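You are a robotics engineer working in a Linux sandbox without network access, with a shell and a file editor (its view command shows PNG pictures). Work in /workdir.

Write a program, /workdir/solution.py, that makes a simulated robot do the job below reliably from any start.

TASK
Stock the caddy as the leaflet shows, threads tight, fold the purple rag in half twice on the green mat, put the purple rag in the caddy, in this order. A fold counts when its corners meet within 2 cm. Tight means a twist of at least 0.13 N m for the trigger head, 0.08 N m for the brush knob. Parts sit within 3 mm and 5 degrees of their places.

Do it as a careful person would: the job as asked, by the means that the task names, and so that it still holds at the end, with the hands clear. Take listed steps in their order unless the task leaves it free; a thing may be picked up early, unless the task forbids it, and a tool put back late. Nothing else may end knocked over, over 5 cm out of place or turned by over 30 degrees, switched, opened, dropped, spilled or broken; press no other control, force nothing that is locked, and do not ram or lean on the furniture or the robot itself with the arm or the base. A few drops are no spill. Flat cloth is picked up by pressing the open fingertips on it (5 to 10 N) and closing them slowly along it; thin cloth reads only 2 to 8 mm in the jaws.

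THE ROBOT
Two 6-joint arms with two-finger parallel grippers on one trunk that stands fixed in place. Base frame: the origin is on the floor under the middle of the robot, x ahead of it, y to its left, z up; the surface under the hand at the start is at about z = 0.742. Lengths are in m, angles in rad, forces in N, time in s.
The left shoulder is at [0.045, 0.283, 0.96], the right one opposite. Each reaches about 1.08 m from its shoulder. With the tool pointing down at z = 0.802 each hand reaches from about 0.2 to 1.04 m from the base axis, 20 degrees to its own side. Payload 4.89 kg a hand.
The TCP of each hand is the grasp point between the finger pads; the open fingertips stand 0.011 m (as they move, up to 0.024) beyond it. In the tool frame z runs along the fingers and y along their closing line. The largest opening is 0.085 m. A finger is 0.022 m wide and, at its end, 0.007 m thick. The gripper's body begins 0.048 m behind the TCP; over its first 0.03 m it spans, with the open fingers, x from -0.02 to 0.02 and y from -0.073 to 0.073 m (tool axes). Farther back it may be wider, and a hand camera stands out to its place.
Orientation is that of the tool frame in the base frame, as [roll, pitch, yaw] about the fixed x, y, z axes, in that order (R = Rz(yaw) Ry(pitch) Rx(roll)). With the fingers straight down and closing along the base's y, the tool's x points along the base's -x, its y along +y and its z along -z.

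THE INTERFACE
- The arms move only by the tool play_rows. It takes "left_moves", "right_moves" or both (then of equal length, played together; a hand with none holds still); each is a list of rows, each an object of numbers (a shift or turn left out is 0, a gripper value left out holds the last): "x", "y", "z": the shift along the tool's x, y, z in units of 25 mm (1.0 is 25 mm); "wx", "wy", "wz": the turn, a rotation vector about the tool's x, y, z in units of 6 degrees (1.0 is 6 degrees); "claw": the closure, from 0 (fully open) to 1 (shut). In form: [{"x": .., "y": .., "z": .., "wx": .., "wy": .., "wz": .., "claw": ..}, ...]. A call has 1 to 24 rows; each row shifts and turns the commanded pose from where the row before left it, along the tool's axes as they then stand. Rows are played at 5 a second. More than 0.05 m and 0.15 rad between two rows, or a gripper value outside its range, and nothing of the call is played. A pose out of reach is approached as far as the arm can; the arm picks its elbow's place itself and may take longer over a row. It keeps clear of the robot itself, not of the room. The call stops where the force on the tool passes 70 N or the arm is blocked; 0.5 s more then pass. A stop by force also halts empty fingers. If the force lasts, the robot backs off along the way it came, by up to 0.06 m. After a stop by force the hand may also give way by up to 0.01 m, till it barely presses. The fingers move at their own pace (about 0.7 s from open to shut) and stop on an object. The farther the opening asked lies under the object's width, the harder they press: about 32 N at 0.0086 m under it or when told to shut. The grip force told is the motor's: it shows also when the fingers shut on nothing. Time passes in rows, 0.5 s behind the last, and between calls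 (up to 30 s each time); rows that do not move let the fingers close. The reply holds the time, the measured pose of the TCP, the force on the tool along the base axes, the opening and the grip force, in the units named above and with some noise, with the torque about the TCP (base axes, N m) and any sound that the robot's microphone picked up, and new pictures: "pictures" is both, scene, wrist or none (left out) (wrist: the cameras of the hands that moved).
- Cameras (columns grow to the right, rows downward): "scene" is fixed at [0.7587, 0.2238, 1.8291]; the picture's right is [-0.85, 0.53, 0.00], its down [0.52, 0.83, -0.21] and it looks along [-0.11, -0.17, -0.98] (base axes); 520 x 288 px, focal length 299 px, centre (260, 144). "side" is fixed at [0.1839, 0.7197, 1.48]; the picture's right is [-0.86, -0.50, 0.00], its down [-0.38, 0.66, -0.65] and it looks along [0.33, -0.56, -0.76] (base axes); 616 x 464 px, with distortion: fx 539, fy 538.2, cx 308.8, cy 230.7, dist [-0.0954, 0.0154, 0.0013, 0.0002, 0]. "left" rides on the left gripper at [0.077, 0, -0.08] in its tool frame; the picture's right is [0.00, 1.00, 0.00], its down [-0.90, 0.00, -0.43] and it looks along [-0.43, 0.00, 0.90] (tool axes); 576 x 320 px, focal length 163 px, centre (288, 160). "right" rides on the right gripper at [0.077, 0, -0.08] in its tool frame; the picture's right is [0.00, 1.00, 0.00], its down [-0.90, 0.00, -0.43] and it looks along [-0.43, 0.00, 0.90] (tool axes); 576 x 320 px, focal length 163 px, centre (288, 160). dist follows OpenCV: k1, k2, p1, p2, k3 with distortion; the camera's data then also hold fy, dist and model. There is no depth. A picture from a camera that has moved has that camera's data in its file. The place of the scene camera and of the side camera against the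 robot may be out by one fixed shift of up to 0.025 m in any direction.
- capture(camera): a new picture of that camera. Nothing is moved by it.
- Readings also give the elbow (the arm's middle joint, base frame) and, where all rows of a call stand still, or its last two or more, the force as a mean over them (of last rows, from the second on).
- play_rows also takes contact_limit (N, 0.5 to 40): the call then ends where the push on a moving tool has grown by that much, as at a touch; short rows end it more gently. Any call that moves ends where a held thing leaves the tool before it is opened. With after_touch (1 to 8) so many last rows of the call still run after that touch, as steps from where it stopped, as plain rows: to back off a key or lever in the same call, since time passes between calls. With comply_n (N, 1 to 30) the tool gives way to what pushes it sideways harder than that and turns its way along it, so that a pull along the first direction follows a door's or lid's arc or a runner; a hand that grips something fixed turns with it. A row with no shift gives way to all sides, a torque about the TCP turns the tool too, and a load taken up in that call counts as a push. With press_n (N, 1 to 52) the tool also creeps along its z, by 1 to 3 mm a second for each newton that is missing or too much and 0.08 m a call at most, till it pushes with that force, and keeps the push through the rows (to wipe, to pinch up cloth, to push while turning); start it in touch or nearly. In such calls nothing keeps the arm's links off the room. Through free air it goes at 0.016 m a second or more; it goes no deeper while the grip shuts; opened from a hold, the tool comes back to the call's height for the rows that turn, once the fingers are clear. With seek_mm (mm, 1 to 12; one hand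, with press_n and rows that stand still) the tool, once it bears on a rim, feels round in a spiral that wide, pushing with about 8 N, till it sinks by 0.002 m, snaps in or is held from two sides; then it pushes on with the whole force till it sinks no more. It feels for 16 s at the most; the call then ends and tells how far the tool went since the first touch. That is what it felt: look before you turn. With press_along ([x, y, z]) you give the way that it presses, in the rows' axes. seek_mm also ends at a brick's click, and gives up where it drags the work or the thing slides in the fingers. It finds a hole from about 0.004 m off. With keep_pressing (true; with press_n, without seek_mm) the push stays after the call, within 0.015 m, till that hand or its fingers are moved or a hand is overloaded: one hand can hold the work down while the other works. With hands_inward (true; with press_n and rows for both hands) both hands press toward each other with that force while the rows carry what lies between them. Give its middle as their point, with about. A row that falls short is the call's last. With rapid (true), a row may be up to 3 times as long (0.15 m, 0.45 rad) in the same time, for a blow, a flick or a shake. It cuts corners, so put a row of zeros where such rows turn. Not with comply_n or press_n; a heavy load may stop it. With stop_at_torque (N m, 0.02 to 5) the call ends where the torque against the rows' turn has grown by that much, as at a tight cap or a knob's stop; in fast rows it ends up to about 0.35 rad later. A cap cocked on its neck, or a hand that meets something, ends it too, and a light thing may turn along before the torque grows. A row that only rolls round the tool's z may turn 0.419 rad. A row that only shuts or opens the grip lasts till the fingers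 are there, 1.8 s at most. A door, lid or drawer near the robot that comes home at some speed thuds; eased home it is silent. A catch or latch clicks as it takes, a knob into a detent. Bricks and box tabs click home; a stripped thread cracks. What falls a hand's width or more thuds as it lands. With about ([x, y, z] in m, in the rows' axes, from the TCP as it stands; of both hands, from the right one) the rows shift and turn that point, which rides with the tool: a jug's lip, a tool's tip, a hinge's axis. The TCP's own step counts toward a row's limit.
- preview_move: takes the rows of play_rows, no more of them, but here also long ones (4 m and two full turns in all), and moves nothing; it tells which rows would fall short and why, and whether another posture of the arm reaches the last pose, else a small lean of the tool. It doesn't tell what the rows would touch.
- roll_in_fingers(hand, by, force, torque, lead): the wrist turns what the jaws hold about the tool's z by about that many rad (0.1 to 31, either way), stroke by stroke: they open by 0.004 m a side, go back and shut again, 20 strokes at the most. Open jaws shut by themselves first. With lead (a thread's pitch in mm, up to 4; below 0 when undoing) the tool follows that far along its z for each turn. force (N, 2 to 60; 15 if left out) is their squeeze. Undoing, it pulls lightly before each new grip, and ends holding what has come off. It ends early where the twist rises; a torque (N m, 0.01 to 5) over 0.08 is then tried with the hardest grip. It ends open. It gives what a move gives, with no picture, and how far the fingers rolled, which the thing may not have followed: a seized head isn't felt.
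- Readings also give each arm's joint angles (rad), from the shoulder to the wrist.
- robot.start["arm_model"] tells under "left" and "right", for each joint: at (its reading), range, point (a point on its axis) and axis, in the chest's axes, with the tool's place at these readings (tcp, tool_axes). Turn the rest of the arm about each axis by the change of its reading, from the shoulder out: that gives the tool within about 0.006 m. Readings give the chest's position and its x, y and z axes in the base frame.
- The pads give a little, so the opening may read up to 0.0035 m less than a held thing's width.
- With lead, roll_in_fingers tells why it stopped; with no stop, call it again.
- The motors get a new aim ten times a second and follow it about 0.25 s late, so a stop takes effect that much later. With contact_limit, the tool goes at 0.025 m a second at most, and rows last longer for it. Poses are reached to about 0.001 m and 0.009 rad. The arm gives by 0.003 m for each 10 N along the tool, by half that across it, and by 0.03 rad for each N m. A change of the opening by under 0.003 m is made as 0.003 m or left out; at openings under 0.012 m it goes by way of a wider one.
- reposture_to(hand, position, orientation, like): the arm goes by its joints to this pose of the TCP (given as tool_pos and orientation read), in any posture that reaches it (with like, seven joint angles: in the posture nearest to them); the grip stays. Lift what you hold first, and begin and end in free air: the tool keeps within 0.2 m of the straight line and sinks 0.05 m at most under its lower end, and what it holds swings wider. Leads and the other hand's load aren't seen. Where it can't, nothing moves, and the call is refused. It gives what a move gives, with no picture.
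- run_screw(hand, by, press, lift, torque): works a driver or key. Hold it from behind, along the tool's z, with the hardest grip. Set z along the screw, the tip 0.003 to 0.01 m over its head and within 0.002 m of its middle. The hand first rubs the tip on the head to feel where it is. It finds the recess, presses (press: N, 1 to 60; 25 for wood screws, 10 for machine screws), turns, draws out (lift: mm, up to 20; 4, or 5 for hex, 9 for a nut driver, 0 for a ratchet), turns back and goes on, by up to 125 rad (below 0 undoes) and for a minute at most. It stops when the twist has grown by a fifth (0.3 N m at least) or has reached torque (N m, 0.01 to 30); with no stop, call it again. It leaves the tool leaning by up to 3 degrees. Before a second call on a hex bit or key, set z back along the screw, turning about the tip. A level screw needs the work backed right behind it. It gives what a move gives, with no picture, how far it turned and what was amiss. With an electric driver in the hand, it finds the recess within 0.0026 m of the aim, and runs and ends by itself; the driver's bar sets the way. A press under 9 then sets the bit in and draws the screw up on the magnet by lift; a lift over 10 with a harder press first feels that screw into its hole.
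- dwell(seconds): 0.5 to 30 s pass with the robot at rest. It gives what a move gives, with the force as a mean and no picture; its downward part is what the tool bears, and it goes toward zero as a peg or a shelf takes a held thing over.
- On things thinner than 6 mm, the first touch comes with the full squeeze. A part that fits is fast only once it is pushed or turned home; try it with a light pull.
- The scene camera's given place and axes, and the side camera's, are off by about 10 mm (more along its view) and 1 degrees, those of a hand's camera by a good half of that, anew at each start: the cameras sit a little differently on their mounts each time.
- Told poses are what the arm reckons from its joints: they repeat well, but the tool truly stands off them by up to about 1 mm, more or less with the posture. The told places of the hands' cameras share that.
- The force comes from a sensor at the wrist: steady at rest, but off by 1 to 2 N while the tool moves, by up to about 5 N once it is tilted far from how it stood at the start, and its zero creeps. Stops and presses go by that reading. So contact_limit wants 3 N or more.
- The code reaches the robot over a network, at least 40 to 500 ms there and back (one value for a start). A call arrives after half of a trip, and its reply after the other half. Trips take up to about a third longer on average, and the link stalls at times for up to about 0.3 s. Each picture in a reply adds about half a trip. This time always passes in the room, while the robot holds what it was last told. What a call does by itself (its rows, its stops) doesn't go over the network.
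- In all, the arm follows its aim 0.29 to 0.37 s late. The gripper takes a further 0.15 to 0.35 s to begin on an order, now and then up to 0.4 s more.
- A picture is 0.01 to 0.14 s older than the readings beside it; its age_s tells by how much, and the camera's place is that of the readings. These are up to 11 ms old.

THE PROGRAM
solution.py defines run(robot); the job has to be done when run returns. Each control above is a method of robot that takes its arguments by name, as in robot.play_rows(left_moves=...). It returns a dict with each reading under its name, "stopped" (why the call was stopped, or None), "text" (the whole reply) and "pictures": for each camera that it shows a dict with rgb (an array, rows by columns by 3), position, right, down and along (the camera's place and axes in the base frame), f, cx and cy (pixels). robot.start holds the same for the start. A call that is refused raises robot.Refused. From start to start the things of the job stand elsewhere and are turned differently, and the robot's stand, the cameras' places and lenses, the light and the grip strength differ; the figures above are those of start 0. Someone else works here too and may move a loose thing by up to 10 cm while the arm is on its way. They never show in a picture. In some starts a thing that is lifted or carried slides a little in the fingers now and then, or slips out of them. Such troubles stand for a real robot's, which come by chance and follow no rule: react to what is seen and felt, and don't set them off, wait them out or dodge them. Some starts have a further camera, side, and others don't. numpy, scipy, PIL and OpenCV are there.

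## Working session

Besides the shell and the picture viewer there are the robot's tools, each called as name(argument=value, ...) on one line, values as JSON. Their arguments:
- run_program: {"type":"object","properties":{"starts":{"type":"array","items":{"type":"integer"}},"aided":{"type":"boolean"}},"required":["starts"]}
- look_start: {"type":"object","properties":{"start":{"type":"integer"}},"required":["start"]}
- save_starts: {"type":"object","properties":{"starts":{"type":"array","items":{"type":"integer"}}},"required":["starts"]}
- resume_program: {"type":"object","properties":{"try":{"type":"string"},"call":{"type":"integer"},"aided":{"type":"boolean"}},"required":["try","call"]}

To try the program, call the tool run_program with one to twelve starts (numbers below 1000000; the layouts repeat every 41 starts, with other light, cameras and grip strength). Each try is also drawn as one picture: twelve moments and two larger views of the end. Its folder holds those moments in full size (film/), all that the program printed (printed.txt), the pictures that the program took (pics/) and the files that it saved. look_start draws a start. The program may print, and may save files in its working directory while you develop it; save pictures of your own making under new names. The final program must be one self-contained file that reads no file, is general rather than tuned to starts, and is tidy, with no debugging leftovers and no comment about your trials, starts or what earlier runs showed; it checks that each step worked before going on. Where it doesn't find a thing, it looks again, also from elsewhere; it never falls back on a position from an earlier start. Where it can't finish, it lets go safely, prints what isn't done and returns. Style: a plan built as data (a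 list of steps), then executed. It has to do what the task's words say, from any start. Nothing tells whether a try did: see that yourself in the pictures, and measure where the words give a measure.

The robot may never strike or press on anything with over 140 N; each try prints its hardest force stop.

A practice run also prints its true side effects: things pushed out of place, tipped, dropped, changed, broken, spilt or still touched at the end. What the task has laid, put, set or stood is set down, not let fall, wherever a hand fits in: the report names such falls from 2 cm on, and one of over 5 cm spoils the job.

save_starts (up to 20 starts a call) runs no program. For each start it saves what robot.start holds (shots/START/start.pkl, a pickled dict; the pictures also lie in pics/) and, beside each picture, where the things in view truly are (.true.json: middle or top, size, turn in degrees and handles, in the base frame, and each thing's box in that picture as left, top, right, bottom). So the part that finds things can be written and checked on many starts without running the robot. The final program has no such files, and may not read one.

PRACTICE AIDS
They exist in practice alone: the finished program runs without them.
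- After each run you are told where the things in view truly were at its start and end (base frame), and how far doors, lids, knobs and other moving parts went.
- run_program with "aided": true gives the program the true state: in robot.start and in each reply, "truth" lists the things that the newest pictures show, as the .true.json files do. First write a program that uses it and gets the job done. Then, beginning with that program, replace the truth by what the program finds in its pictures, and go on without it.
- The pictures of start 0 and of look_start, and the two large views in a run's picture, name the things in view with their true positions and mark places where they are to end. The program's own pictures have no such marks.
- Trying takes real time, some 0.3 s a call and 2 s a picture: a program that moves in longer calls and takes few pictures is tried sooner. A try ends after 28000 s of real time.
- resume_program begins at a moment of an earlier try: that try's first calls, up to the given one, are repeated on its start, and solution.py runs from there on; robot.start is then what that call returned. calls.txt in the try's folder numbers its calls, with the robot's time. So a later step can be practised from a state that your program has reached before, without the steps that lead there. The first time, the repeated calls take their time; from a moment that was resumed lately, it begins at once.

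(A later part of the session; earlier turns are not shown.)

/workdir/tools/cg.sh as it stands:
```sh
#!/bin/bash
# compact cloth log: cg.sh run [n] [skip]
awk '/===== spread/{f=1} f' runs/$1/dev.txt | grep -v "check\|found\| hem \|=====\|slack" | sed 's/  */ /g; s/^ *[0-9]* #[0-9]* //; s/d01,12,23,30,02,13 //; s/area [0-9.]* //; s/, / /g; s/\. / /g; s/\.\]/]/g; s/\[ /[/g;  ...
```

```bash
cd /workdir; export OMP_NUM_THREADS=1 OPENBLAS_NUM_THREADS=1; python tools/t41.py 28 1 | head -30; python tools/t41.py 29 1 | head -30; awk '/===== fold the rag the first/{f=1} f' runs/030_start306/dev.txt | head -24 | cut -c1-260; cat dev/wrap.py | sed -n 1,200p
```

```text
1 29_173 x0.85 ln6/6  6.0/2.8 7.3/2.0 d-8,-2 d-8,-4 v21 top17 [274 8 277 11 276 275] z[7 8 2 2]
1 29_177 x0.72 ln6/6  3.6/2.0 4.4/3.1 d-16,-8 d2,-6 v19 top17 [277 9 271 13 273 275] z[2 2 2 15]
1 29_177 x0.74 ln4/4  0.0/2.6 T
1 29_177 x0.75 ln5/5  0.0/2.6 T
1 29_186 x0.78 ln6/6  5.3/1.8 0.0/2.6 T
1 29_186 x0.79 ln5/5  7.1/2.0 0.0/8.9 T
1 29_186 x0.80 ln4/4  5.3/3.2 6.8/2.4 d-13,2 d-18,1 v29 top16 [275 5 274 11 275 275] z[5 3 7 16]
1 29_207 x0.78 ln6/6  2.7/2.2 3.5/1.7 d-12,-5 d-7,-2 v19 top16 [278 9 273 9 278 273] z[5 2 8 8]
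1 29_221 x0.83 ln6/6  0.0/1.9 T
1 29_221 x0.84 ln7/5  3.7/1.4 0.0/2.0 T
1 29_221 x0.85 ln12/6  6.8/1.7 5.3/1.6 d-11,-3 d-3,-6 v39 top38 [263 10 261 14 265 259] z[7 17 7 2]
1 29_246 x0.76 ln6/6  5.3/3.1 3.3/2.2 d-14,-4 d-6,-2 v19 top14 [277 5 274 10 277 274] z[4 2 7 14]
1 29_246 x0.77 ln5/5  7.3/3.6 8.4/2.4 d-18,0 d-24,0 v47 top16 [277 5 271 9 275 273] z[2 4 6 10]
1 29_253 x0.77 ln6/6  3.2/2.9 3.2/4.6 d-10,-2 d-10,-2 v23 top16 [273 10 277 12 277 273] z[6 9 3 2]
1 29_256 x0.76 ln6/6  3.9/3.7 2.9/5.2 d-16,-7 d-4,-4 v19 top18 [277 6 274 13 274 277] z[5 3 8 18]
1 29_261 x0.78 ln5/5  7.1/4.4 7.1/2.9 d-14,-6 d-12,-8 v25 top17 [274 16 275 19 277 272] z[8 11 2 10]
1 29_266 x0.78 ln6/6  4.5/1.4 4.5/3.4 d-14,-6 d-4,-4 v19 top15 [277 7 270 9 278 269] z[5 2 7 10]
1 29_266 x0.78 ln6/6  3.9/3.1 7.5/3.6 d-14,-6 d-12,-4 v44 top16 [277 11 275 7 273 279] z[7 4 7 9]
1 29_273 x0.78 ln8/6  6.7/2.5 7.0/3.9 d-20,-9 d-8,-7 v19 top16 [275 9 260 12 266 270] z[5 2 6 16]
1 29_280 x0.77 ln6/6  3.6/2.1 2.4/4.1 d-10,-4 d-8,-2 v19 top16 [275 6 272 13 273 274] z[3 2 6 16]
1 29_280 x0.78 ln5/5  3.2/2.9 4.1/3.2 d-14,-3 d-17,-4 v54 top22 [18 287 4 296 295 289] z[2 18 11 8]
1189 #469 v98 ===== fold the rag the first time
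1191 #472 v100 rag [ 0.703 -0.171] area 0.0812 open 1.0 top 10 d01,12,23,30,02,13 [278, 291, 271, 298, 403, 401] cz [6. 2. 7. 6.]
1191 #472 v100     measures [298. 294. 276. 280.] [276. 292.] 0.986
1191 #472 v100     measures [298. 294. 276. 280.] [292. 276.] 0.986
1191 #472 v100 fold [-1.     0.006  0.   ] left tw0 lean6 c0.3 at [ 0.826 -0.046] right tw0 lean3 c0.0 at [ 0.811 -0.3  ]
1209 #476 v100   pinch left w 4.5 dz 3.5 [-2.9 -0.4  6.7]
1220 #478 v100   pinch right w 5.1 dz 2.9 [0.4 1.3 6.6]
1224 #481 v102   drag -36 -18 true-seen [4. 1.]
1224 #481 v102   drag 0 0 true-seen [10. 22.]
1235 #487 v104 rag [ 0.642 -0.16 ] area 0.0358 open 0.44 top 30 d01,12,23,30,02,13 [276, 62, 272, 45, 287, 271] cz [ 4.  3. 14. 11.]
1235 #487 v104     measures [130. 125. 288. 282.] [148. 278.] 0.984
1235 #487 v104 TROUBLE the corners don't meet
1235 #487 v104 ===== fold the rag the first time
1253 #494 v107   found caddy n3 merit 0.60 [0.719 0.213 0.766] tilt 0 err [-0.6  1. ] yaw -0.2
1259 #497 v109 rag [ 0.642 -0.159] area 0.0362 open 0.44 top 30 d01,12,23,30,02,13 [276, 62, 272, 45, 287, 271] cz [ 4.  3. 14. 11.]
1259 #497 v109     measures [126. 130. 283. 289.] [276. 292.] 0.987
1259 #497 v109     measures [126. 130. 283. 289.] [292. 276.] 0.987
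1259 #497 v109 TROUBLE the rag no longer lies ready
1259 #497 v109 ===== spread the rag on the mat
1261 #500 v111 rag [ 0.642 -0.159] area 0.0360 open 0.44 top 30 d01,12,23,30,02,13 [276, 62, 272, 45, 287, 271] cz [ 4.  3. 14. 11.]
1261 #500 v111     measures [125. 130. 284. 289.] [276. 292.] 0.985
1261 #500 v111     measures [125. 130. 284. 289.] [292. 276.] 0.985
1261 #500 v111    hem 4.28 [ 0.693 -0.04 ] [ 0.679 -0.283] 0.0 1
1261 #500 v111    hem 3.94 [ 0.607 -0.031] [ 0.589 -0.276] 0.0 0


# ---- development aids (not in the final program)
import pickle, time, traceback, os, re
np.set_printoptions(precision=3, suppress=True, linewidth=250)
CAP=3400
class D: items=[]; T={}; bench=None; out=None; t0=time.time()
NAMES={'bottle':'square bottle','brush':'seat brush'}
def truth_error(name,s,R=None):
    t=D.T.get(NAMES.get(name,name))
    if t is None or 'centre' not in t: return ''
    e=(s.middle-t['centre'])*1000
    if name=='caddy': return 'err %s yaw %.1f'%(e[:2].round(1),wrap(math.degrees(s.pose.yaw)-t['yaw'],360))
    return 'err %s tilt %d/%d'%((e if R is None else e@R).round(1),math.degrees(s.pose.tilt),t['tilt'])
def trace(*a):
    if a[0]=='carry':
        c=a[1]; T0,T1=c.start@c.grip.pose,c.end@c.grip.pose
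        a=('carry %s cost %.2f rank %d slant %d>%d home %s'%(c.arm.side,c.cost,c.grip.rank,180-math.degrees(T0.tilt),180-math.degrees(T1.tilt),c.home),c.start.p,c.end.p)
    elif a[0]=='in hand': arm=a[1]; a=(a[0],truth_error(arm.load.name,Sighting(arm.load.kind.shape,arm.held),arm.pose.R))
    elif a[0]=='rag':
        t=D.T.get('purple rag'); o=a[1]; a=('rag',)+((o.middle[:2],'area %.4f'%o.area) if o else ('NONE',))
        if t:
            C=np.array(t['own_corners']); a+=('open',t.get('lies_open'),'top %.0f'%((t['top_z']-TABLE)*1000),'d01,12,23,30,02,13',[int(1000*norm(C[i]-C[j])) for i,j in((0,1),(1,2),(2,3),(3,0),(0,2),(1,3))],'cz',((C[:,2]-TABLE)*1000).round())
    elif a[0]=='pinch':
        arm,g=a[1:]; a=('  pinch',arm.side,'w %.1f'%(arm.opening*1000),'dz %.1f'%((arm.pose.p[2]-g.p[2])*1000),arm.force.round(1))
    elif a[0]=='drag':
        t=D.T.get('purple rag'); C=np.array(t['own_corners']) if t else np.zeros((1,3)); e=(C-a[3])[np.linalg.norm((C-a[3])[:,:2],axis=1).argmin()]
        a=('  drag %.0f %.0f'%(a[1]*1000,a[2]*1000),'true-seen',(e[:2]*1000).round())
    elif a[0] in('spread','fold','stow'):
        a=(*a[:-1],' '.join('%s tw%d lean%d c%.1f at %s'%(g.arm.side,math.degrees(g.twist),round(180-math.degrees(g.poses[0].tilt)),g.cost,g.poses[0].p[:2]) for g in a[-1]) if a[-1] else 'NONE')
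    print('%4.0f #%d v%d'%(D.bench.body.readings['clock'],D.calls,len(D.items)-1),*a,file=D.out,flush=True)
def dev_begin(bench):
    D.bench=bench; D.out=open('dev.txt','w'); D.calls=0; D.items=[]; D.T={}; D.t0=time.time()
    def truths(r):
        for t in r.get('truth') or []: D.T[t['name']+('_top' if 'top' in t else '')]=t
    truths(bench.body.robot.start)
    call=Body.call
    def logged(self,name,**k):
        if time.time()-D.t0>CAP or D.calls>2500: raise RuntimeError('dev cap')
        r=call(self,name,**k); D.calls+=1; truths(r)
        if r.get('stopped') and not any(x in r['stopped'] for x in ('torque grew','changed by as much')): trace('STOPPED',r['stopped'])
        for l in r['text'].split('\n'):
            if 'sound' in l.lower() or 'heard' in l.lower(): trace('SOUND',l[:150])
        if name=='capture':
            arm=getattr(self,k['camera']); pic=dict(r['pictures'][arm.side]); pic['jpg']=cv2.imencode('.png',pic.pop('rgb'))[1]
            D.items.append(dict(tag=getattr(D,'tag',''),side=arm.side,pic=pic,readings={k:v for k,v in self.readings.items() if k.startswith(SIDES)},truth=dict(D.T),call=D.calls,
                mount=(arm.mount.p,arm.mount.R),load=arm.load and arm.load.kind and (arm.load.name,arm.load.pose.p,arm.load.pose.R),things={k.name:(s.pose.p,s.pose.R) for k,s in bench.things.items()},mat=bench.mat and (bench.mat.p,bench.mat.R)))
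        return r
    Body.call=logged
    rec=Bench.recognise
    def recognise(self,views,kind):
        s=rec(self,views,kind); trace('  found',kind.name,'n%d merit %.2f'%(len(views),s.merit),s.middle,'tilt %d'%math.degrees(s.pose.tilt),truth_error(kind.name,s)); return s
    Bench.recognise=recognise
    ref=refine
    def refine2(views,kind,pose,others=(),reaches=(3,2,1.5,1.5),play=ANY_WAY):
        s=ref(views,kind,pose,others,reaches,play)
        if len(views)==1 or play is IN_SEAT: trace('  check',kind.name,'n%d merit %.2f score %.2f/%d gap %.1f'%(len(views),s.merit,s.score,s.seen,kind.gap(s.pose,pose)*1000),(s.drift()[:3]*1000).round(1),truth_error(kind.name,s))
        return s
    globals()['refine']=refine2
GO_ON=True
main_carry=carry_out
def carry_out(bench,plan):
    if 'dev_plan' in globals():
        globals()['CAP']=1600; return dev_plan(bench)
    if not GO_ON: return main_carry(bench,plan)
    global ATTEMPTS
    left=[]; ATTEMPTS=4
    for step in plan[:9]:
        if left and time.time()-D.t0>1500: left.append(step); continue
        if main_carry(bench,[step]):
            left.append(step); ATTEMPTS=2
            try: free_hands(bench)
            except Trouble: pass
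    trace('STOCKED real %.0f'%(time.time()-D.t0)); ATTEMPTS=5
    return left+main_carry(bench,plan[9:])
main_run=run
def run(robot):
    try: main_run(robot)
    except Exception: print(traceback.format_exc()[-300:]); trace(traceback.format_exc())
    finally:
        trace('END real %.0f cpu %.0f'%(time.time()-D.t0,time.process_time()))
        pickle.dump(dict(start={k:v for k,v in robot.start.items()},items=D.items,clutter=D.bench.clutter),open('log.pkl','wb'))
```

```bash
cd /workdir; export OMP_NUM_THREADS=1 OPENBLAS_NUM_THREADS=1; ls runs/030_start306 | head; python tools/rv.py 2 raw 030_start306:101,102,103,104 030_start305:80,81 2>&1 | tail -3; cat tools/rv.py
```

```text
calls.txt
dev.txt
film
film.png
log.pkl
pics
printed.txt
solution.py
exec(open('tools/load.py').read())
def trace(*a): pass
KINDS={k.name:k for k in (caddy,rack,*PARTS)}
NAMES={'bottle':'square bottle','brush':'seat brush'}
def rlog(run,which=None):
    """views of a dev run; each with .load .things .truth; mounts = last ones"""
    run=run if run.startswith('runs/') else 'runs/'+run
    d=pickle.load(open(f'{run}/log.pkl','rb')); r=Rb(); r.start=d['start']; b=Body(r); out={}
    for e in d['items']: getattr(b,e['side']).mount=Pose(*e['mount'])
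    for i,e in enumerate(d['items']):
        if which is not None and not (which(i,e) if callable(which) else i in which or i<2): continue
        b.readings.update(e['readings']); pic=e['pic']; pic['rgb']=cv2.imdecode(pic['jpg'],1)
        v=View(pic,getattr(b,e['side'])); v.rgb=pic['rgb']; v.truth=e['truth']; v.n=i; v.item=e; v.opening=v.arm.opening
        v.load=e['load'] and Sighting(KINDS[e['load'][0]].shape,v.tool@Pose(*e['load'][1:]))
        v.things={KINDS[k]:Sighting(KINDS[k].shape,Pose(*p)) for k,p in e['things'].items()}; v.mat=e['mat'] and Pose(*e['mat']); out[i]=v
    b.clutter=d.get('clutter'); return b,out
def truepose(v):
    n=v.item['load'][0]; t=v.truth[NAMES.get(n,n)]; return Sighting(v.load.shape,v.load.pose.shifted(t['centre']-v.load.middle))
def label(im,text): cv2.putText(im,text,(3,12),0,.45,(255,255,255)); return im
if __name__=='__main__':
    # rv.py cols mode run:i,j ...   mode: load | true | all | raw | lab
    cols,mode=int(sys.argv[1]),sys.argv[2]; ims=[]
    for a in sys.argv[3:]:
        run,ids=a.split(':'); ids=[int(i) for i in ids.split(',')]; b,V=rlog(run,ids)
        for i in ids:
            v=V[i]
            if mode in('load','true'): ims.append(label(overlay(v,[truepose(v) if mode=='true' else v.load],v.tool([0,0,0.025]),(75,85),2.2),a.split(':')[0]+' %d'%i))
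            else: ims.append(label(overlay(v,list(v.things.values()) if mode=='all' else [],None,(288,160),1.3 if cols<3 else 0.9,mode=='lab'),run+' %d'%i))
    save(ims,cols)
```

View /workdir/view/a.png

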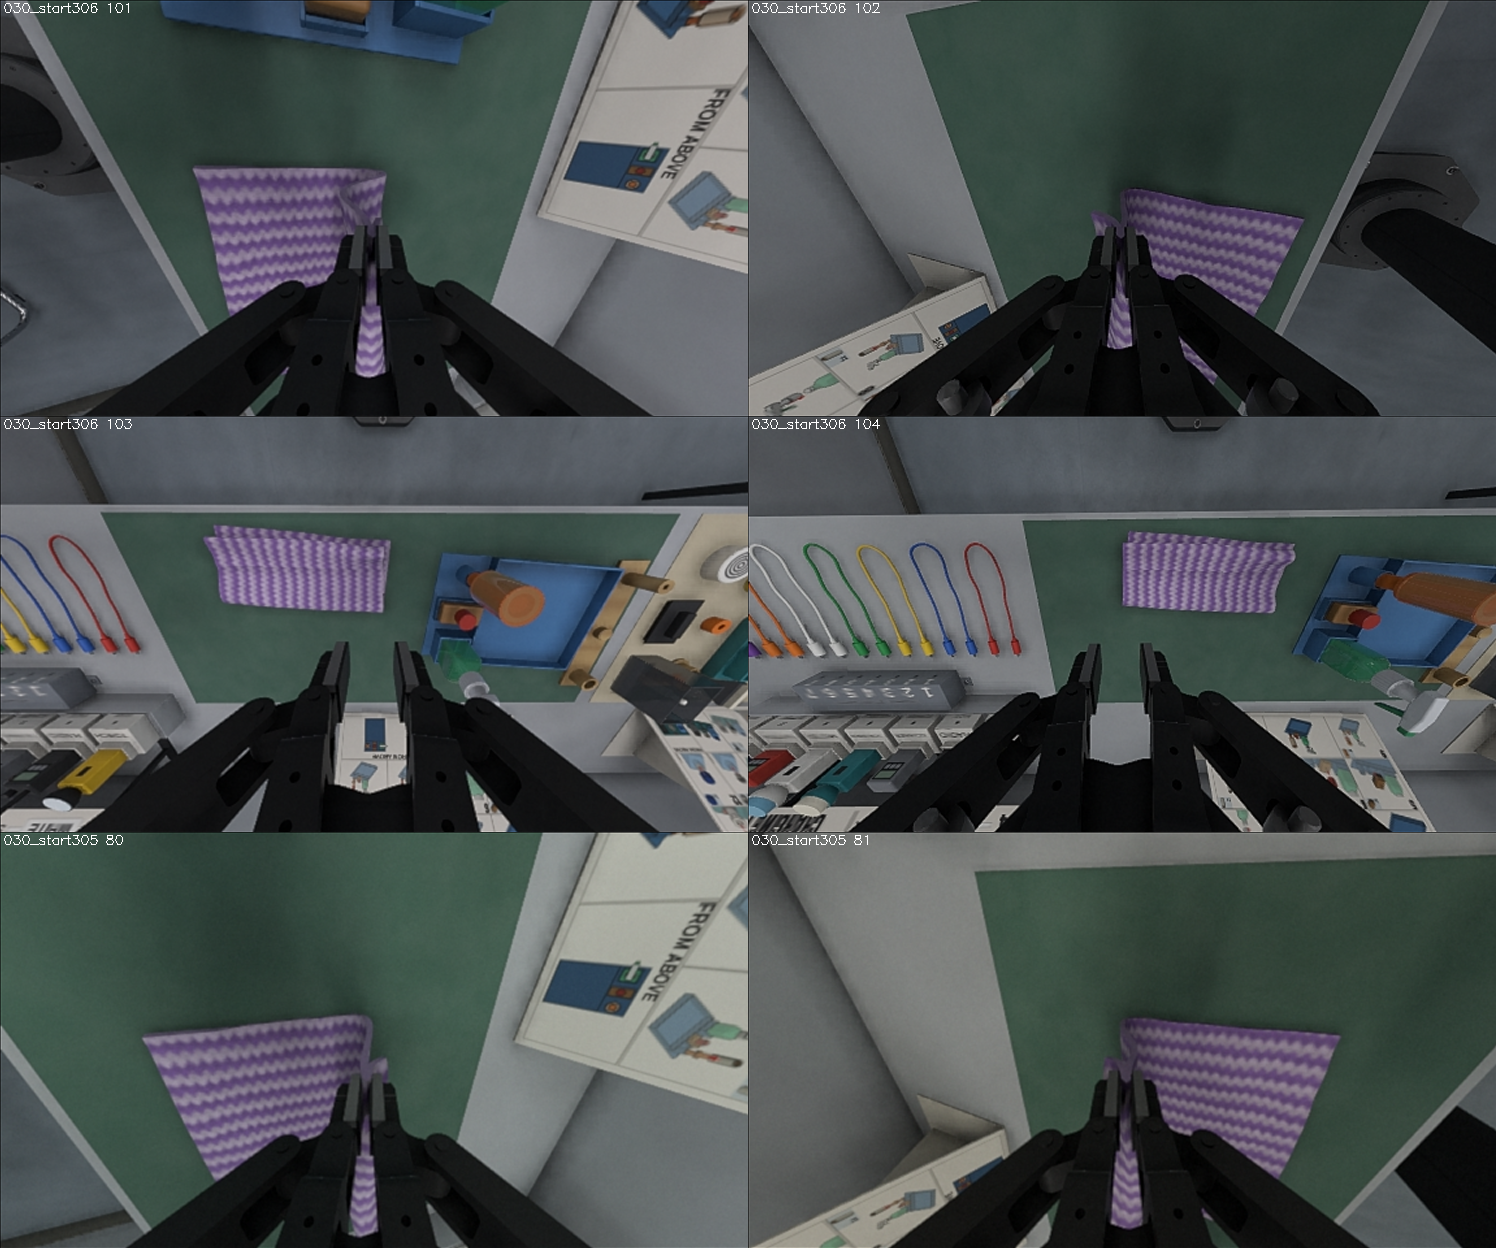

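```bash
cd /workdir; sed -n '470,490p' runs/030_start306/calls.txt | cut -c1-400; sed -n 1,268p src/20_arm.py
```

```text
470 1191.2 s play_rows
471 1191.3 s capture
472 1191.6 s capture
473 1193.5 s play_rows
474 1198.1 s play_rows
475 1200.7 s play_rows
476 1209.1 s play_rows
477 1211.9 s play_rows
478 1220.3 s play_rows
479 1223.5 s play_rows
480 1223.6 s capture
481 1224.0 s capture
482 1227.4 s play_rows
483 1229.0 s play_rows
484 1230.6 s play_rows
485 1235.2 s play_rows
486 1235.4 s capture
487 1235.7 s capture
488 1239.1 s play_rows
489 1243.3 s play_rows
490 1243.5 s capture
# ---------------------------------------------------------------- arms

FULL_OPENING = 0.085
ROW_SHIFT, ROW_TURN = 0.025, math.radians(6)
MAX_ROWS = 24
WRIST_RANGE = 2.9
LIMB_RADIUS = 0.075
CRUISE = TABLE + 0.21
MIRROR = np.diag([1.0, -1.0, 1.0])


def finger_reach(opening):
    """How far the fingertips stand beyond the TCP at this opening."""
    return float(np.interp(opening, [0, 0.017, 0.038, 0.059, 0.085], [0.024, 0.0243, 0.0227, 0.0189, 0.0107]))


class Kinematics:
    """The elbow-up posture of one arm, with lengths taken from the robot's own model."""

    def __init__(self, start, side):
        model = start["arm_model"][side]
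        self.flip = np.eye(3) if side == "left" else MIRROR
        point = (np.array(model["point"]) + start["chest position"]) @ self.flip
        tcp = (np.array(model["tcp"]) + start["chest position"]) @ self.flip
        across = np.array(model["axis"][1]) @ self.flip
        along_wrist = np.array(model["axis"][5]) @ self.flip

        def in_plane(v):
            return norm(v - across * (v @ across))

        centre = point[5] + along_wrist * ((point[6] - point[5]) @ along_wrist)
        self.base = point[0]
        self.upper, self.fore = in_plane(point[3] - point[1]), in_plane(point[4] - point[3])
        self.link, self.hand = in_plane(centre - point[4]), norm(tcp - centre)
        self.offset = abs((centre - self.base) @ across)
        self.shoulder = self.base @ self.flip

    def solve(self, pose):
        """(reach to spare, wrist roll, wrist bend, points along the arm) for a TCP pose."""
        z, x = self.flip @ pose.R[:, 2], self.flip @ pose.R[:, 0]
        centre = self.flip @ pose.p - self.hand * z
        v = centre - self.base
        pan = -bearing(v) - math.asin(min(1.0, self.offset / math.hypot(v[0], v[1])))
        across, out = np.array([math.sin(pan), math.cos(pan), 0.0]), heading(-pan)
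        link = unit(np.cross(z, across))
        wrist = v - self.link * link
        r, h = wrist @ out, wrist[2]
        span = math.hypot(r, h)
        cosine = (self.upper ** 2 + span ** 2 - self.fore ** 2) / (2 * self.upper * span)
        rise = math.atan2(h, r) + math.acos(np.clip(cosine, -1, 1))
        elbow = self.base + self.upper * (math.cos(rise) * out + math.sin(rise) * UP)
        roll = math.atan2(np.cross(-link, x) @ -z, -link @ x)
        points = np.array([elbow, self.base + r * out + h * UP, self.base + wrist, centre]) @ self.flip
        spare = min(self.upper + self.fore - span, span - 0.2)
        return spare, roll, math.asin(np.clip(z @ across, -1, 1)), points

    def limbs(self, pose):
        """Points along the arm, from the shoulder to the wrist."""
        joints = np.vstack([self.shoulder, self.solve(pose)[3]])
        return np.vstack([np.linspace(a, b, 2 + int(norm(b - a) / 0.05))[1:] for a, b in zip(joints, joints[1:])])

    def reaches(self, pose, spare=0.006):
        left, roll, bend, _ = self.solve(pose)
        return left > spare and abs(roll) < WRIST_RANGE and abs(bend) < 1.2

    def pulled_in(self, pose, spare=0.008):
        """The pose, drawn toward the shoulder or away from it as far as it must be to lie within reach."""
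        outward = unit((pose.p - self.shoulder) * [1, 1, 0])
        for _ in range(3):
            left, _, _, points = self.solve(pose)
            pose = pose.shifted(outward * max(0.0, spare - left) * np.sign(0.5 - norm(points[1] - self.shoulder)))
        return pose

    def upright(self, point, roll):
        """The pose with the fingers down at this point, or as near as can be, and the wrist rolled this far."""
        pose = self.pulled_in(Pose(point, fingers_down()), 0.012)
        rolls = {yaw: self.solve(Pose(pose.p, fingers_down(yaw)))[1] for yaw in np.radians(np.arange(-180, 180, 5))}
        return Pose(pose.p, fingers_down(min(rolls, key=lambda yaw: abs(rolls[yaw] - roll))))


@dataclass
class Load:
    """What a hand holds, and the least opening that shows it is still there.

    A rigid part also has its kind, its pose in the tool frame, and the pose from which it was taken; cloth hangs down.
    """
    name: str
    least: float
    kind: "Kind" = None
    pose: Pose = None
    origin: Pose = None
    hang: float = 0.0

    @property
    def points(self):
        return self.pose(self.kind.shape.vertices) if self.kind else np.array([[0, 0, self.hang]])


class Arm:
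    """One arm: its latest readings, and rows that take its tool from pose to pose."""

    def __init__(self, body, side):
        self.body, self.side = body, side
        self.kin = Kinematics(body.robot.start, side)
        self.mount, self.cast = Pose(), (MAT_TINT, 4.5)
        self.load = None

    def reading(self, name):
        return self.body.readings[f"{self.side}_{name}"]

    @property
    def pose(self):
        return Pose(self.reading("tool_pos"), Rotation.from_euler("xyz", self.reading("orientation")).as_matrix())

    @property
    def opening(self):
        return self.reading("width")

    @property
    def force(self):
        return np.array(self.reading("contact_force"))

    @property
    def moment(self):
        return np.array(self.reading("moment"))

    @property
    def held(self):
        """The pose of the part in the hand."""
        return self.pose @ self.load.pose

    def holding(self, pose):
        """The pose of the tool that puts the part in the hand at this pose."""
        return pose @ self.load.pose.inverse()

    @property
    def roll(self):
        return self.kin.solve(self.pose)[1]

    def look(self):
        return View(self.body.call("capture", camera=self.side)["pictures"][self.side], self)

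    def between(self, a, b):
        """Poses from a to b as a function of 0..1, rolling the way the wrist's range allows."""
        lean = swing(a.axis, b.axis)
        lean_vector, twist = turn_vector(lean), turn_vector((lean @ a.R).T @ b.R)[2]

        def path(t, roll):
            return Pose(a.p + t * (b.p - a.p), turn(lean_vector * t) @ a.R @ yawed(roll * t))

        rolls = np.unwrap([self.kin.solve(path(t, twist))[1] for t in np.linspace(0, 1, 5)])
        if abs(rolls[-1]) > math.pi:
            twist -= math.copysign(2 * math.pi, twist)
        return (lambda t: path(t, twist)), math.hypot(norm(lean_vector), twist)

    def rows(self, poses, start=None):
        """The rows that step through these poses."""
        rows, last = [], start or self.pose
        for pose in poses:
            step = last.inverse() @ pose
            values = [*(step.p / ROW_SHIFT), *(turn_vector(step.R) / ROW_TURN)]
            rows.append(dict(zip(("x", "y", "z", "wx", "wy", "wz"), map(float, values))))
            last = pose
        return rows

    def play(self, rows, **options):
        return self.body.play({self: rows}, **options)

    def move(self, *poses, **options):
        """Go through these poses; tells whether the arm got there without a stop."""
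        return self.body.move({self: poses}, **options)

    def aloft(self, pose):
        """The pose, raised till the wrist, the hand and its load pass over everything on the table."""
        points = gripper_shape(self.opening).vertices
        if self.load:
            points = np.vstack([points, self.load.points])
        lowest = min(pose(points)[:, 2].min(), self.kin.solve(pose)[3][1:, 2].min() - LIMB_RADIUS)
        return pose.raised(max(0.0, CRUISE - lowest))

    def route(self, goal):
        """Poses that lead up, across and down to the goal."""
        start, stride = self.pose, 0.038
        path, angle = self.between(start, goal)
        count = math.ceil(max(norm(goal.p - start.p) / stride, angle / 0.13, 1))
        level = [self.aloft(path(t)) for t in np.linspace(0, 1, count + 1)]
        up, down = ([end.at_height(z) for z in np.arange(end.p[2], top.p[2], stride)[1:]]
                    for end, top in ((start, level[0]), (goal, level[-1])))
        return [self.kin.pulled_in(pose) for pose in up + level + down[::-1]] + [goal]

    def travel(self, goal):
        self.body.travel({self: goal})

    def shift(self, by, **options):
        return self.move(self.pose.shifted(by), **options)

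    def rest(self, rows=2, **options):
        return self.play([{"x": 0.0}] * rows, **options)

    def set_opening(self, opening):
        self.play([{"claw": float(np.clip(1 - opening / FULL_OPENING, 0, 1))}])


class Body:
    """Both arms, and the calls that move them."""

    def __init__(self, robot):
        self.robot, self.readings = robot, dict(robot.start)
        self.left, self.right = self.arms = [Arm(self, side) for side in SIDES]

    def other(self, arm):
        return self.right if arm is self.left else self.left

    def call(self, name, **arguments):
        try:
            reply = getattr(self.robot, name)(**arguments)
        except self.robot.Refused as refusal:
            raise Trouble(f"the robot refused a move ({refusal})") from None
        self.readings.update(reply)
        return reply

    def play(self, rows, **options):
        """Play the rows of one arm or of both; tells whether they all ran."""
        for first in range(0, max(map(len, rows.values())), MAX_ROWS):
            moves = {f"{arm.side}_moves": part[first:first + MAX_ROWS] for arm, part in rows.items()}
            stopped = self.call("play_rows", **moves, **options)["stopped"]
            for arm in rows:
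                if arm.load and (arm.opening < arm.load.least or f"({arm.side} hand): the held thing left" in (stopped or "")):
                    load, arm.load = arm.load, None
                    raise Trouble(f"the {load.name} slipped from the {arm.side} hand")
            if stopped:
                return False
        return True

    def move(self, routes, step=0.045, spin=0.14, **options):
        """Take each arm through its poses, leg by leg together, by at most step and spin a row."""
        poses = {arm: [arm.pose] for arm in routes}
        for leg in range(max(map(len, routes.values()))):
            paths, count = {}, 1
            for arm, route in routes.items():
                a, b = poses[arm][-1], route[min(leg, len(route) - 1)]
                paths[arm], angle = arm.between(a, b)
                count = max(count, math.ceil(norm(b.p - a.p) / step), math.ceil(angle / spin))
            for arm, path in paths.items():
                poses[arm] += [path((i + 1) / count) for i in range(count)]
        return self.play({arm: arm.rows(way[1:]) for arm, way in poses.items()}, **options)

    def travel(self, goals):
        """Take these arms over everything to their goals; cloth that slides off an empty hand only makes them pause."""
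        for _ in range(3):
            ran = self.move({arm: arm.route(goal) for arm, goal in goals.items()})
            if ran and all(norm(arm.pose.p - goal.p) < 0.03 for arm, goal in goals.items()):
                return
            trace("NOT THERE", self.readings["text"][:300])  #D
            if not ran and "the held thing left" not in self.readings["stopped"]:
                break
        raise Trouble(f"an arm was stopped on its way ({self.readings['stopped'] or 'it fell short'})")

    def park(self, *arms):
        """Take these arms out of the way, unless they are already."""
        goals = {arm: Pose([0.36, 0.56, 1.05] @ arm.kin.flip, fingers_down()) for arm in arms}
        if any(norm(arm.pose.p - goal.p) > 0.01 for arm, goal in goals.items()):
            self.travel(goals)

    def nearest(self, point):
        return min(self.arms, key=lambda arm: norm(point - arm.kin.shoulder))
```

```bash
cd /workdir; diff bak/src_029/70_cloth.py src/70_cloth.py | sed -n '150,230p'; tools/cg.sh 030_start320 12 2; tools/cg.sh 030_start305 12 2; cat src/60_stock.py
```

```text
291c326
<     def spot(self, rag, edge, side, inside):
---
>     def spot(self, rag, edge, side):
293c328
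<         return rag.corner(edge, side) - edge * inside - side * self.inset
---
>         return rag.corner(edge, side) - edge * self.short - side * self.inset
311,312c346
<                 ways = {arm: self.arc(self.spot(rag, -toward, side, 0.013), self.spot(rag, toward, side, self.short), toward, side, lean)
<                         for arm, side in sides.items()}
---
>                 ways = {arm: self.arc(*(self.spot(rag, edge, side) for edge in (-toward, toward)), toward, side, lean) for arm, side in sides.items()}
323c357
<             drags.append(Outline(near).corner(toward, side) - before if len(near) > 20 else -toward * self.opening / 2)
---
>             drags.append(Outline(near).corner(toward, side) - before if len(near) > 20 else np.zeros(3))
326c360
<         return [toward * np.clip(drag @ toward, -0.03, 0.005) + aside for drag in drags]
---
>         return [toward * np.clip(drag @ toward, -0.02, 0.02) + aside for drag in drags]
335c369
<         if not lies_folded(bench, rag, self.number - 1):
---
>         if not lies_folded(bench, rag, self.number - 1, slack=0.004):
350a385,386
>         if self.number > 1:
>             pat(bench, toward, *sides.values())
353,354c389,390
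< FIRST_FOLD = Fold(1, opening=0.035, inset=0.012, short=0.03, above=0.014, let_go=0.025)
< SECOND_FOLD = Fold(2, opening=0.043, inset=0.05, short=0.035, above=0.022, let_go=0.025)
---
> FIRST_FOLD = Fold(1, opening=0.045, inset=0.012, short=0.038, above=0.014, let_go=0.025)
> SECOND_FOLD = Fold(2, opening=0.047, inset=0.045, short=0.036, above=0.022, let_go=0.025)
372c408
<         end = bench.things[caddy].pose(self.middle) + 0.037 * turned + 0.043 * spin @ front
---
>         end = bench.things[caddy].pose(self.middle) + 0.033 * turned + 0.043 * spin @ front
404c440
<         if not lies_folded(bench, rag, 2):
---
>         if not lies_folded(bench, rag, 2, slack=0.005):
420a457,458
>         spin = yawed(laying_in.poses[-1].yaw - taking.poses[-1].yaw)
>         pat(bench, *(bench.rag.axis(spin @ toward) for toward, _ in bench.folds))
v138 rag [0.621 -0.268] open 0.55 top 47 [194 192 251 146 238 305] cz [2 -45 3 4]
v138 spread [0.658 -0.25] -0.00 left tw-90 ln15 c1.3 at [0.744 -0.26 ] right tw0 ln3 c0.0 at [0.57 -0.383] | pinch l w 9.2 dz 1.6 | pinch r w 2.6 dz 2.6
v140 rag [0.651 -0.239] open 1.0 top 14 [278 297 268 292 401 401] cz [2 2 9 9] | m [300 301 273 280] [276 292] 0.978 
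v142 rag [0.651 -0.239] open 1.0 top 14 [278 297 268 292 401 401] cz [2 2 9 9] | m [300 301 271 278] [276 292] 0.983 
v142 fold [-1 0.026 0 ] left tw180 ln3 c0.2 at [0.775 -0.119] right tw0 ln3 c0.0 at [0.773 -0.366] | pinch l w 5.0 dz 3.1 | pinch r w 5.0 dz 3.3 | drag -4 -2 | drag 0 0
v146 rag [0.57 -0.234] open 0.52 top 17 [277 14 275 14 273 280] cz [2 2 1 2] | m [154 154 280 278] [150 274] 0.98 | m [154 154 281 280] [150 274] 0.989
v148 fold [0.039 0.999 -0 ] right tw0 ln6 c0.0 at [0.533 -0.359] | pinch r w 9.2 dz 3.4 | drag -6 3
v151 rag [0.571 -0.156] open 0.28 top 40 [23 21 18 15 26 23] cz [2 24 13 2] | m [150 144 154 152] [140 154] 0.992 | patted
v155 rag [0.57 -0.158] open 0.28 top 40 [19 17 19 15 26 19] cz [2 19 13 1]
v157 rag [0.571 -0.156] open 0.28 top 40 [19 17 19 15 26 19] cz [2 19 13 1] | m [150 146 154 152] [140 154] 0.981
v157 stow right tw0 ln9 c0.0 at [0.524 -0.101] right tw0 ln12 c0.0 at [0.626 0.066] | pinch r w 10.9 dz 5.3
v161 rag [0.674 0.114] open 0.26 top 41 [25 22 11 31 41 14] cz [7 19 7 7] | m [121 161 165 166] [142 142] 0.983 | patted | END real 2770 cpu 158
v77 rag [0.57 -0.162] open 0.98 top 11 [276 286 265 296 399 396] cz [6 3 9 2] | m [301 291 271 277] [276 292] 0.99 
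v79 rag [0.571 -0.161] open 0.98 top 11 [276 286 265 296 399 396] cz [6 3 9 2] | m [301 292 269 277] [276 292] 0.993 
v79 fold [-0.999 -0.04 0 ] left tw0 ln3 c0.0 at [0.686 -0.034] right tw0 ln3 c0.3 at [0.693 -0.279] | pinch l w 6.5 dz 2.0 | pinch r w 5.6 dz 3.0 | drag -3 -2 | drag 0 -0
v83 rag [0.486 -0.164] open 0.53 top 17 [276 19 275 16 275 277] cz [4 2 3 3] | m [156 155 279 282] [148 273] 0.987 | m [157 155 278 278] [148 273] 0.985
v85 fold [-0.033 0.999 0 ] right tw0 ln6 c0.1 at [0.457 -0.29 ] | pinch r w 8.7 dz 4.4 | drag -2 2
v88 rag [0.484 -0.09 ] open 0.27 top 52 [24 24 16 17 20 31] cz [2 25 16 3] | m [144 136 150 152] [139 156] 1.0 | patted
v92 rag [0.483 -0.092] open 0.27 top 51 [19 22 17 17 21 27] cz [2 20 16 2]
v94 rag [0.484 -0.09 ] open 0.27 top 51 [19 22 17 17 21 27] cz [2 20 16 2] | m [144 136 152 156] [139 156] 0.985
v94 stow right tw180 ln9 c0.2 at [0.434 -0.039] right tw180 ln12 c0.2 at [0.553 0.195] | pinch r w 11.2 dz 5.9
v98 rag [0.555 0.273] open 0.22 top 49 [25 21 17 16 21 29] cz [7 30 23 7] | m [124 162 144 154] [142 142] 0.966 | patted | END real 1998 cpu 137
# ---------------------------------------------------------------- stocking the caddy

PICKS = 5
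LAST_BIT = 1.0


@dataclass
class Thread:
    """A right-handed thread: its length, the turn in degrees that takes it home, and a twist at which it is surely tight."""
    length: float
    degrees: float
    twist: float


@dataclass
class Stock:
    """A step of the leaflet: a part, and where its foot ends in the caddy.

    Rims are the heights above that end at which it can land if it is off its line, the highest first.
    A sleeve goes over its seat and not into it.
    """
    kind: Kind
    foot: tuple
    rims: tuple
    sleeve: bool = False
    thread: Thread = None

    def __str__(self):
        return f"{'screw on' if self.thread else 'put in'} the {self.kind.name}"

    @property
    def place(self):
        return Pose(self.foot)

    @property
    def entry(self):
        return self.rims[0]

    def twists(self):
        """The turns about its axis with which the part may be set in, so that it ends as the leaflet shows."""
        return [Pose(R=yawed(math.radians(self.thread.degrees))) @ twist if self.thread else twist for twist in self.kind.alike()]

    def is_lodged(self, bench):
        """Whether the part was last seen in its seat, or on its thread."""
        pose = (bench.things[caddy].pose @ self.place).inverse() @ bench.things[self.kind].pose
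        return norm(pose.p[:2]) < 0.005 and pose.tilt < 0.12 and abs(pose.p[2]) < 0.004 + (self.thread.length if self.thread else 0.0)

    def do(self, bench):
        bench.examine(self.kind)
        if self.thread or not self.is_lodged(bench):
            self.fit_in(bench)
        place = Pose(self.foot, yawed((bench.things[caddy].pose.inverse() @ bench.things[self.kind].pose).yaw))
        if not bench.is_seated(self.kind, place):
            raise Trouble(f"the {self.kind.name} isn't at its place")
        bench.seated[self.kind] = place

    def fit_in(self, bench):
        """Take the part to its seat, by way of the table where it has to be stood up or handed on, and drive it home."""
        for _ in range(PICKS):
            carry, lodged = choose_carry(bench, self), self.is_lodged(bench)
            trace("carry", carry)  #D
            arm = carry.arm
            if take(bench, self.kind, carry):
                if carry.home:
                    break
                set_down(bench, arm, carry.end)
            bench.examine(self.kind)
        else:
            raise Trouble(f"the {self.kind.name} doesn't come within reach of its place")
        if not lodged:
            insert(bench, arm, self, bring_over(bench, arm, self, carry.end))
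        if self.thread:
            arm.load.origin = None
            tighten(bench, arm, self, carry.grip, lodged)
        let_go(bench, arm)

    def recover(self, bench):
        """Put down what is still held, and see afresh where everything is."""
        free_hands(bench)
        bench.things.setdefault(self.kind, Sighting(self.kind.shape, bench.things[caddy].pose @ self.place))
        bench.take_stock(bench.tour())


def take(bench, kind, carry):
    """Come up to a part, see that it is still there, and grip it."""
    arm, grip = carry.arm, carry.grip
    bench.body.park(bench.body.other(arm))
    arm.set_opening(grip.opening)
    goal, known = carry.start @ grip.pose, bench.things[kind].pose
    overlap = carry.start(kind.shape.vertices)[:, 2].max() - goal(gripper_shape(grip.opening).vertices)[:, 2].min()
    before = arm.kin.pulled_in(goal.shifted(goal.axis * (overlap + 0.012) / goal.axis[2]))
    arm.travel(before)
    if not bench.shows(arm.look(), kind):
        if kind.gap(bench.examine(kind).pose, known) > 0.005:
            return False
        bench.body.park(bench.body.other(arm))
        arm.travel(before)
    asked = max(0.0, grip.width - kind.squeeze)
    least = max(grip.width - 0.005, asked + 0.0012)
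    if arm.move(goal, step=0.005, contact_limit=6):
        arm.set_opening(asked)
    trace("take", (goal.local(arm.pose.p) * 1000).round(1), arm.opening, grip.width)  #D
    if not least < arm.opening < grip.width + 0.003:
        bench.misses.append(goal)
        arm.set_opening(grip.opening)
        arm.move(before, step=0.02)
        return False
    held = grip.pose.inverse().shifted(-goal.local(arm.pose.p) * [1, 0, 1])
    arm.load = Load(kind.name, least - 0.0005, kind, held, carry.start)
    del bench.things[kind]
    return True


def let_go(bench, arm):
    """Note where the part is, open a little, and draw the fingers back along themselves."""
    kind = arm.load.kind
    bench.things[kind], arm.load = Sighting(kind.shape, arm.held), None
    arm.set_opening(arm.opening + RELEASE + 0.002)
    arm.move(arm.kin.pulled_in(arm.pose.shifted(-0.04 * arm.pose.axis)), step=0.02)


def set_down(bench, arm, end):
    """Set the held part down at this pose, till it is felt to rest there."""
    arm.travel(arm.holding(end.raised(0.018)))
    arm.move(arm.holding(end.raised(-0.008)), step=0.003, contact_limit=4)
    trace("set down at", round((arm.held.p[2] - end.p[2]) * 1000, 1))  #D
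    let_go(bench, arm)


def free_hands(bench):
    """Put a held part back where it came from, or leave it on its thread; lay held cloth down."""
    for arm in bench.body.arms:
        if arm.load and arm.load.origin:
            set_down(bench, arm, arm.load.origin)
        elif arm.load and arm.load.kind:
            let_go(bench, arm)
        elif arm.load:
            drape(bench, arm)


def bring_over(bench, arm, step, end):
    """Bring the held part over its seat, and see that the caddy hasn't moved; gives the part's pose when home."""
    place = bench.things[caddy].pose.inverse() @ end
    for _ in range(3):
        end = bench.things[caddy].pose @ place
        if not arm.kin.reaches(arm.holding(end.raised(step.entry + 0.016))):
            break
        arm.travel(arm.holding(end.raised(step.entry + 0.016)))
        view = arm.look()
        trace("in hand", arm)  #D
        if not bench.caddy_moved(view.without_load()):
            return end
    raise Trouble("the caddy has been moved")


def insert(bench, arm, step, end):
    """Lower the held part into its seat; where it lands on a rim, feel on which side, and try again a little off that."""
    thread = step.thread.length if step.thread else 0.0
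    bottom, enough = end.p[2] + thread, min(step.rims[-1] - thread - 0.0015, 0.006)
    slow_at = np.array([thread, *step.rims]) + end.p[2]
    random, down = np.random.default_rng(len(bench.misses)), (-arm.pose.R[2]).tolist()
    arm.rest(3)
    free_force, free_moment = arm.force, arm.moment
    for _ in range(16):
        heights = [arm.held.p[2]]
        while heights[-1] > bottom - 0.004:
            heights.append(heights[-1] - (0.0018 if abs(slow_at - heights[-1]).min() < 0.006 else 0.0045))
        arm.play(arm.rows([arm.pose.raised(height - heights[0]) for height in heights[1:]]), contact_limit=4)
        trace("  peck left %.1f" % ((arm.held.p[2] - bottom) * 1000), "at", (end.local(arm.held.p) * 1000).round(1)[:2])  #D
        if arm.held.p[2] - bottom < enough:
            return
        arm.rest(8, press_n=6, press_along=down)
        force = arm.force - free_force
        moment = arm.moment - free_moment - np.cross(arm.held.p - arm.pose.p, force)
        trace("     press left %.1f" % ((arm.held.p[2] - bottom) * 1000), force.round(1), "rim", (np.cross(UP, moment) / max(force[2], 1) @ end.R * 1000).round(0)[:2], arm.opening)  #D
        if force[2] > 2:
            aside = (0.0011 if step.sleeve else -0.0011) * unit(np.cross(UP, moment)) + 0.0004 * random.normal(size=3) * [1, 1, 0]
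            arm.move(arm.pose.raised(0.004), arm.pose.raised(0.004).shifted(aside))
    bench.misses.append(arm.pose)
    if step.kind.closed_end:
        # It may be meeting its seat with the closed end.
        arm.load.pose, arm.load.origin = (pose @ end_for_end(step.kind.shape) for pose in (arm.load.pose, arm.load.origin))
    raise Trouble(f"the {step.kind.name} doesn't go into its place")


def screwing(arm, angles):
    """The rows that turn the held part clockwise about the vertical, through these angles from where it is."""
    return arm.rows([arm.pose.turned(yawed(-angle), arm.held.p) for angle in angles])


def holds_against(arm, twist):
    """Turn on by small steps, and tell whether the part comes to hold against this twist, or nearly so while the fingers slide."""
    most, row = 0.0, screwing(arm, [0.0125])
    for _ in range(14):
        arm.play(row)
        most = max(most, (arm.moment - np.cross(arm.held.p - arm.pose.p, arm.force))[2])
        if most >= twist:
            break
    trace("    firm", _, most)  #D
    return most >= 0.78 * twist


def tighten(bench, arm, step, grip, begun):
    """Screw the held part down, stroke by stroke and slowly toward the end, till the twist tells that it is tight.

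    Where that comes before the thread's whole turn, it has to come again at once with a new grip.
    """
    thread, room, begin, tool = step.thread, Room(bench, step.kind), arm.held, arm.pose
    home = (bench.things[caddy].pose @ step.place).p[2]
    whole, down = math.radians(thread.degrees), (-tool.R[2]).tolist()
    ahead, behind = (room.clear_arc(arm, (tool @ grip.pose.inverse()).at_height(home), grip, way) for way in (1, -1))
    stroke = math.pi if step.kind.symmetry else min(ahead + behind, 4.0)
    trace("arc", ahead, behind)  #D
    if not 0.4 < stroke <= ahead + behind:
        raise Trouble(f"there is no room to turn the {step.kind.name}")
    if step.kind.symmetry and not begun:
        # Let go for a moment, so that it settles square on its thread.
        take_anew(arm, [tool.raised(0.001)])
    angle, total, firm = 0.0, 0.0, False
    for _ in range(int((whole + 2 * math.pi) / stroke) + 7):
        before, angles = arm.pose, [0.0]
        while angles[-1] < ahead - angle:
            angles.append(min(ahead - angle, angles[-1] + (0.04 if begun or total + angles[-1] > whole - LAST_BIT else 0.14)))
        ran = len(angles) < 2 or arm.play(screwing(arm, angles[1:]), press_n=4, press_along=down, stop_at_torque=0.6 * thread.twist)
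        trace("  stroke", ran, "total %.0f" % math.degrees(total + (before.yaw - arm.pose.yaw + 0.5) % (2 * math.pi) - 0.5), "z %.1f" % ((arm.held.p[2] - TABLE) * 1000), arm.force, arm.moment, arm.opening)  #D
        firm, was_firm = (not ran or total > whole) and holds_against(arm, thread.twist), firm
        gone = (before.yaw - arm.pose.yaw + 0.5) % (2 * math.pi) - 0.5
        angle, total = angle + gone, total + gone
        if firm and (total > whole - 0.3 or was_firm and gone < 0.5):
            return
        if ran or firm:
            reached, angle = angle, angle - stroke * ran if step.kind.symmetry else ahead - stroke
            sunk = min(begin.p[2] - home, thread.length * total / whole)
            take_anew(arm, [tool.turned(yawed(-back), begin.p).raised(-sunk) for back in np.linspace(reached, angle, 5)[1:]])
    raise Trouble(f"the {step.kind.name} doesn't get tight")


def take_anew(arm, way):
    """Open, go back this way for a new stroke, and grip again; the fingers pass over a part that isn't round."""
    load, part, arm.load = arm.load, arm.held, None
    lift = 0.03 if load.kind.symmetry and len(way) > 1 else 0.0
    arm.set_opening(arm.opening + RELEASE + 0.002)
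    arm.move(*(pose.raised(lift) for pose in (arm.pose, *way)))
    if lift and not arm.move(way[-1], step=0.005, contact_limit=8):
        raise Trouble(f"the fingers didn't get round the {load.name}")
    arm.set_opening(0)
    load.pose, arm.load = Pose(load.pose.p, arm.pose.R.T @ part.R), load
```

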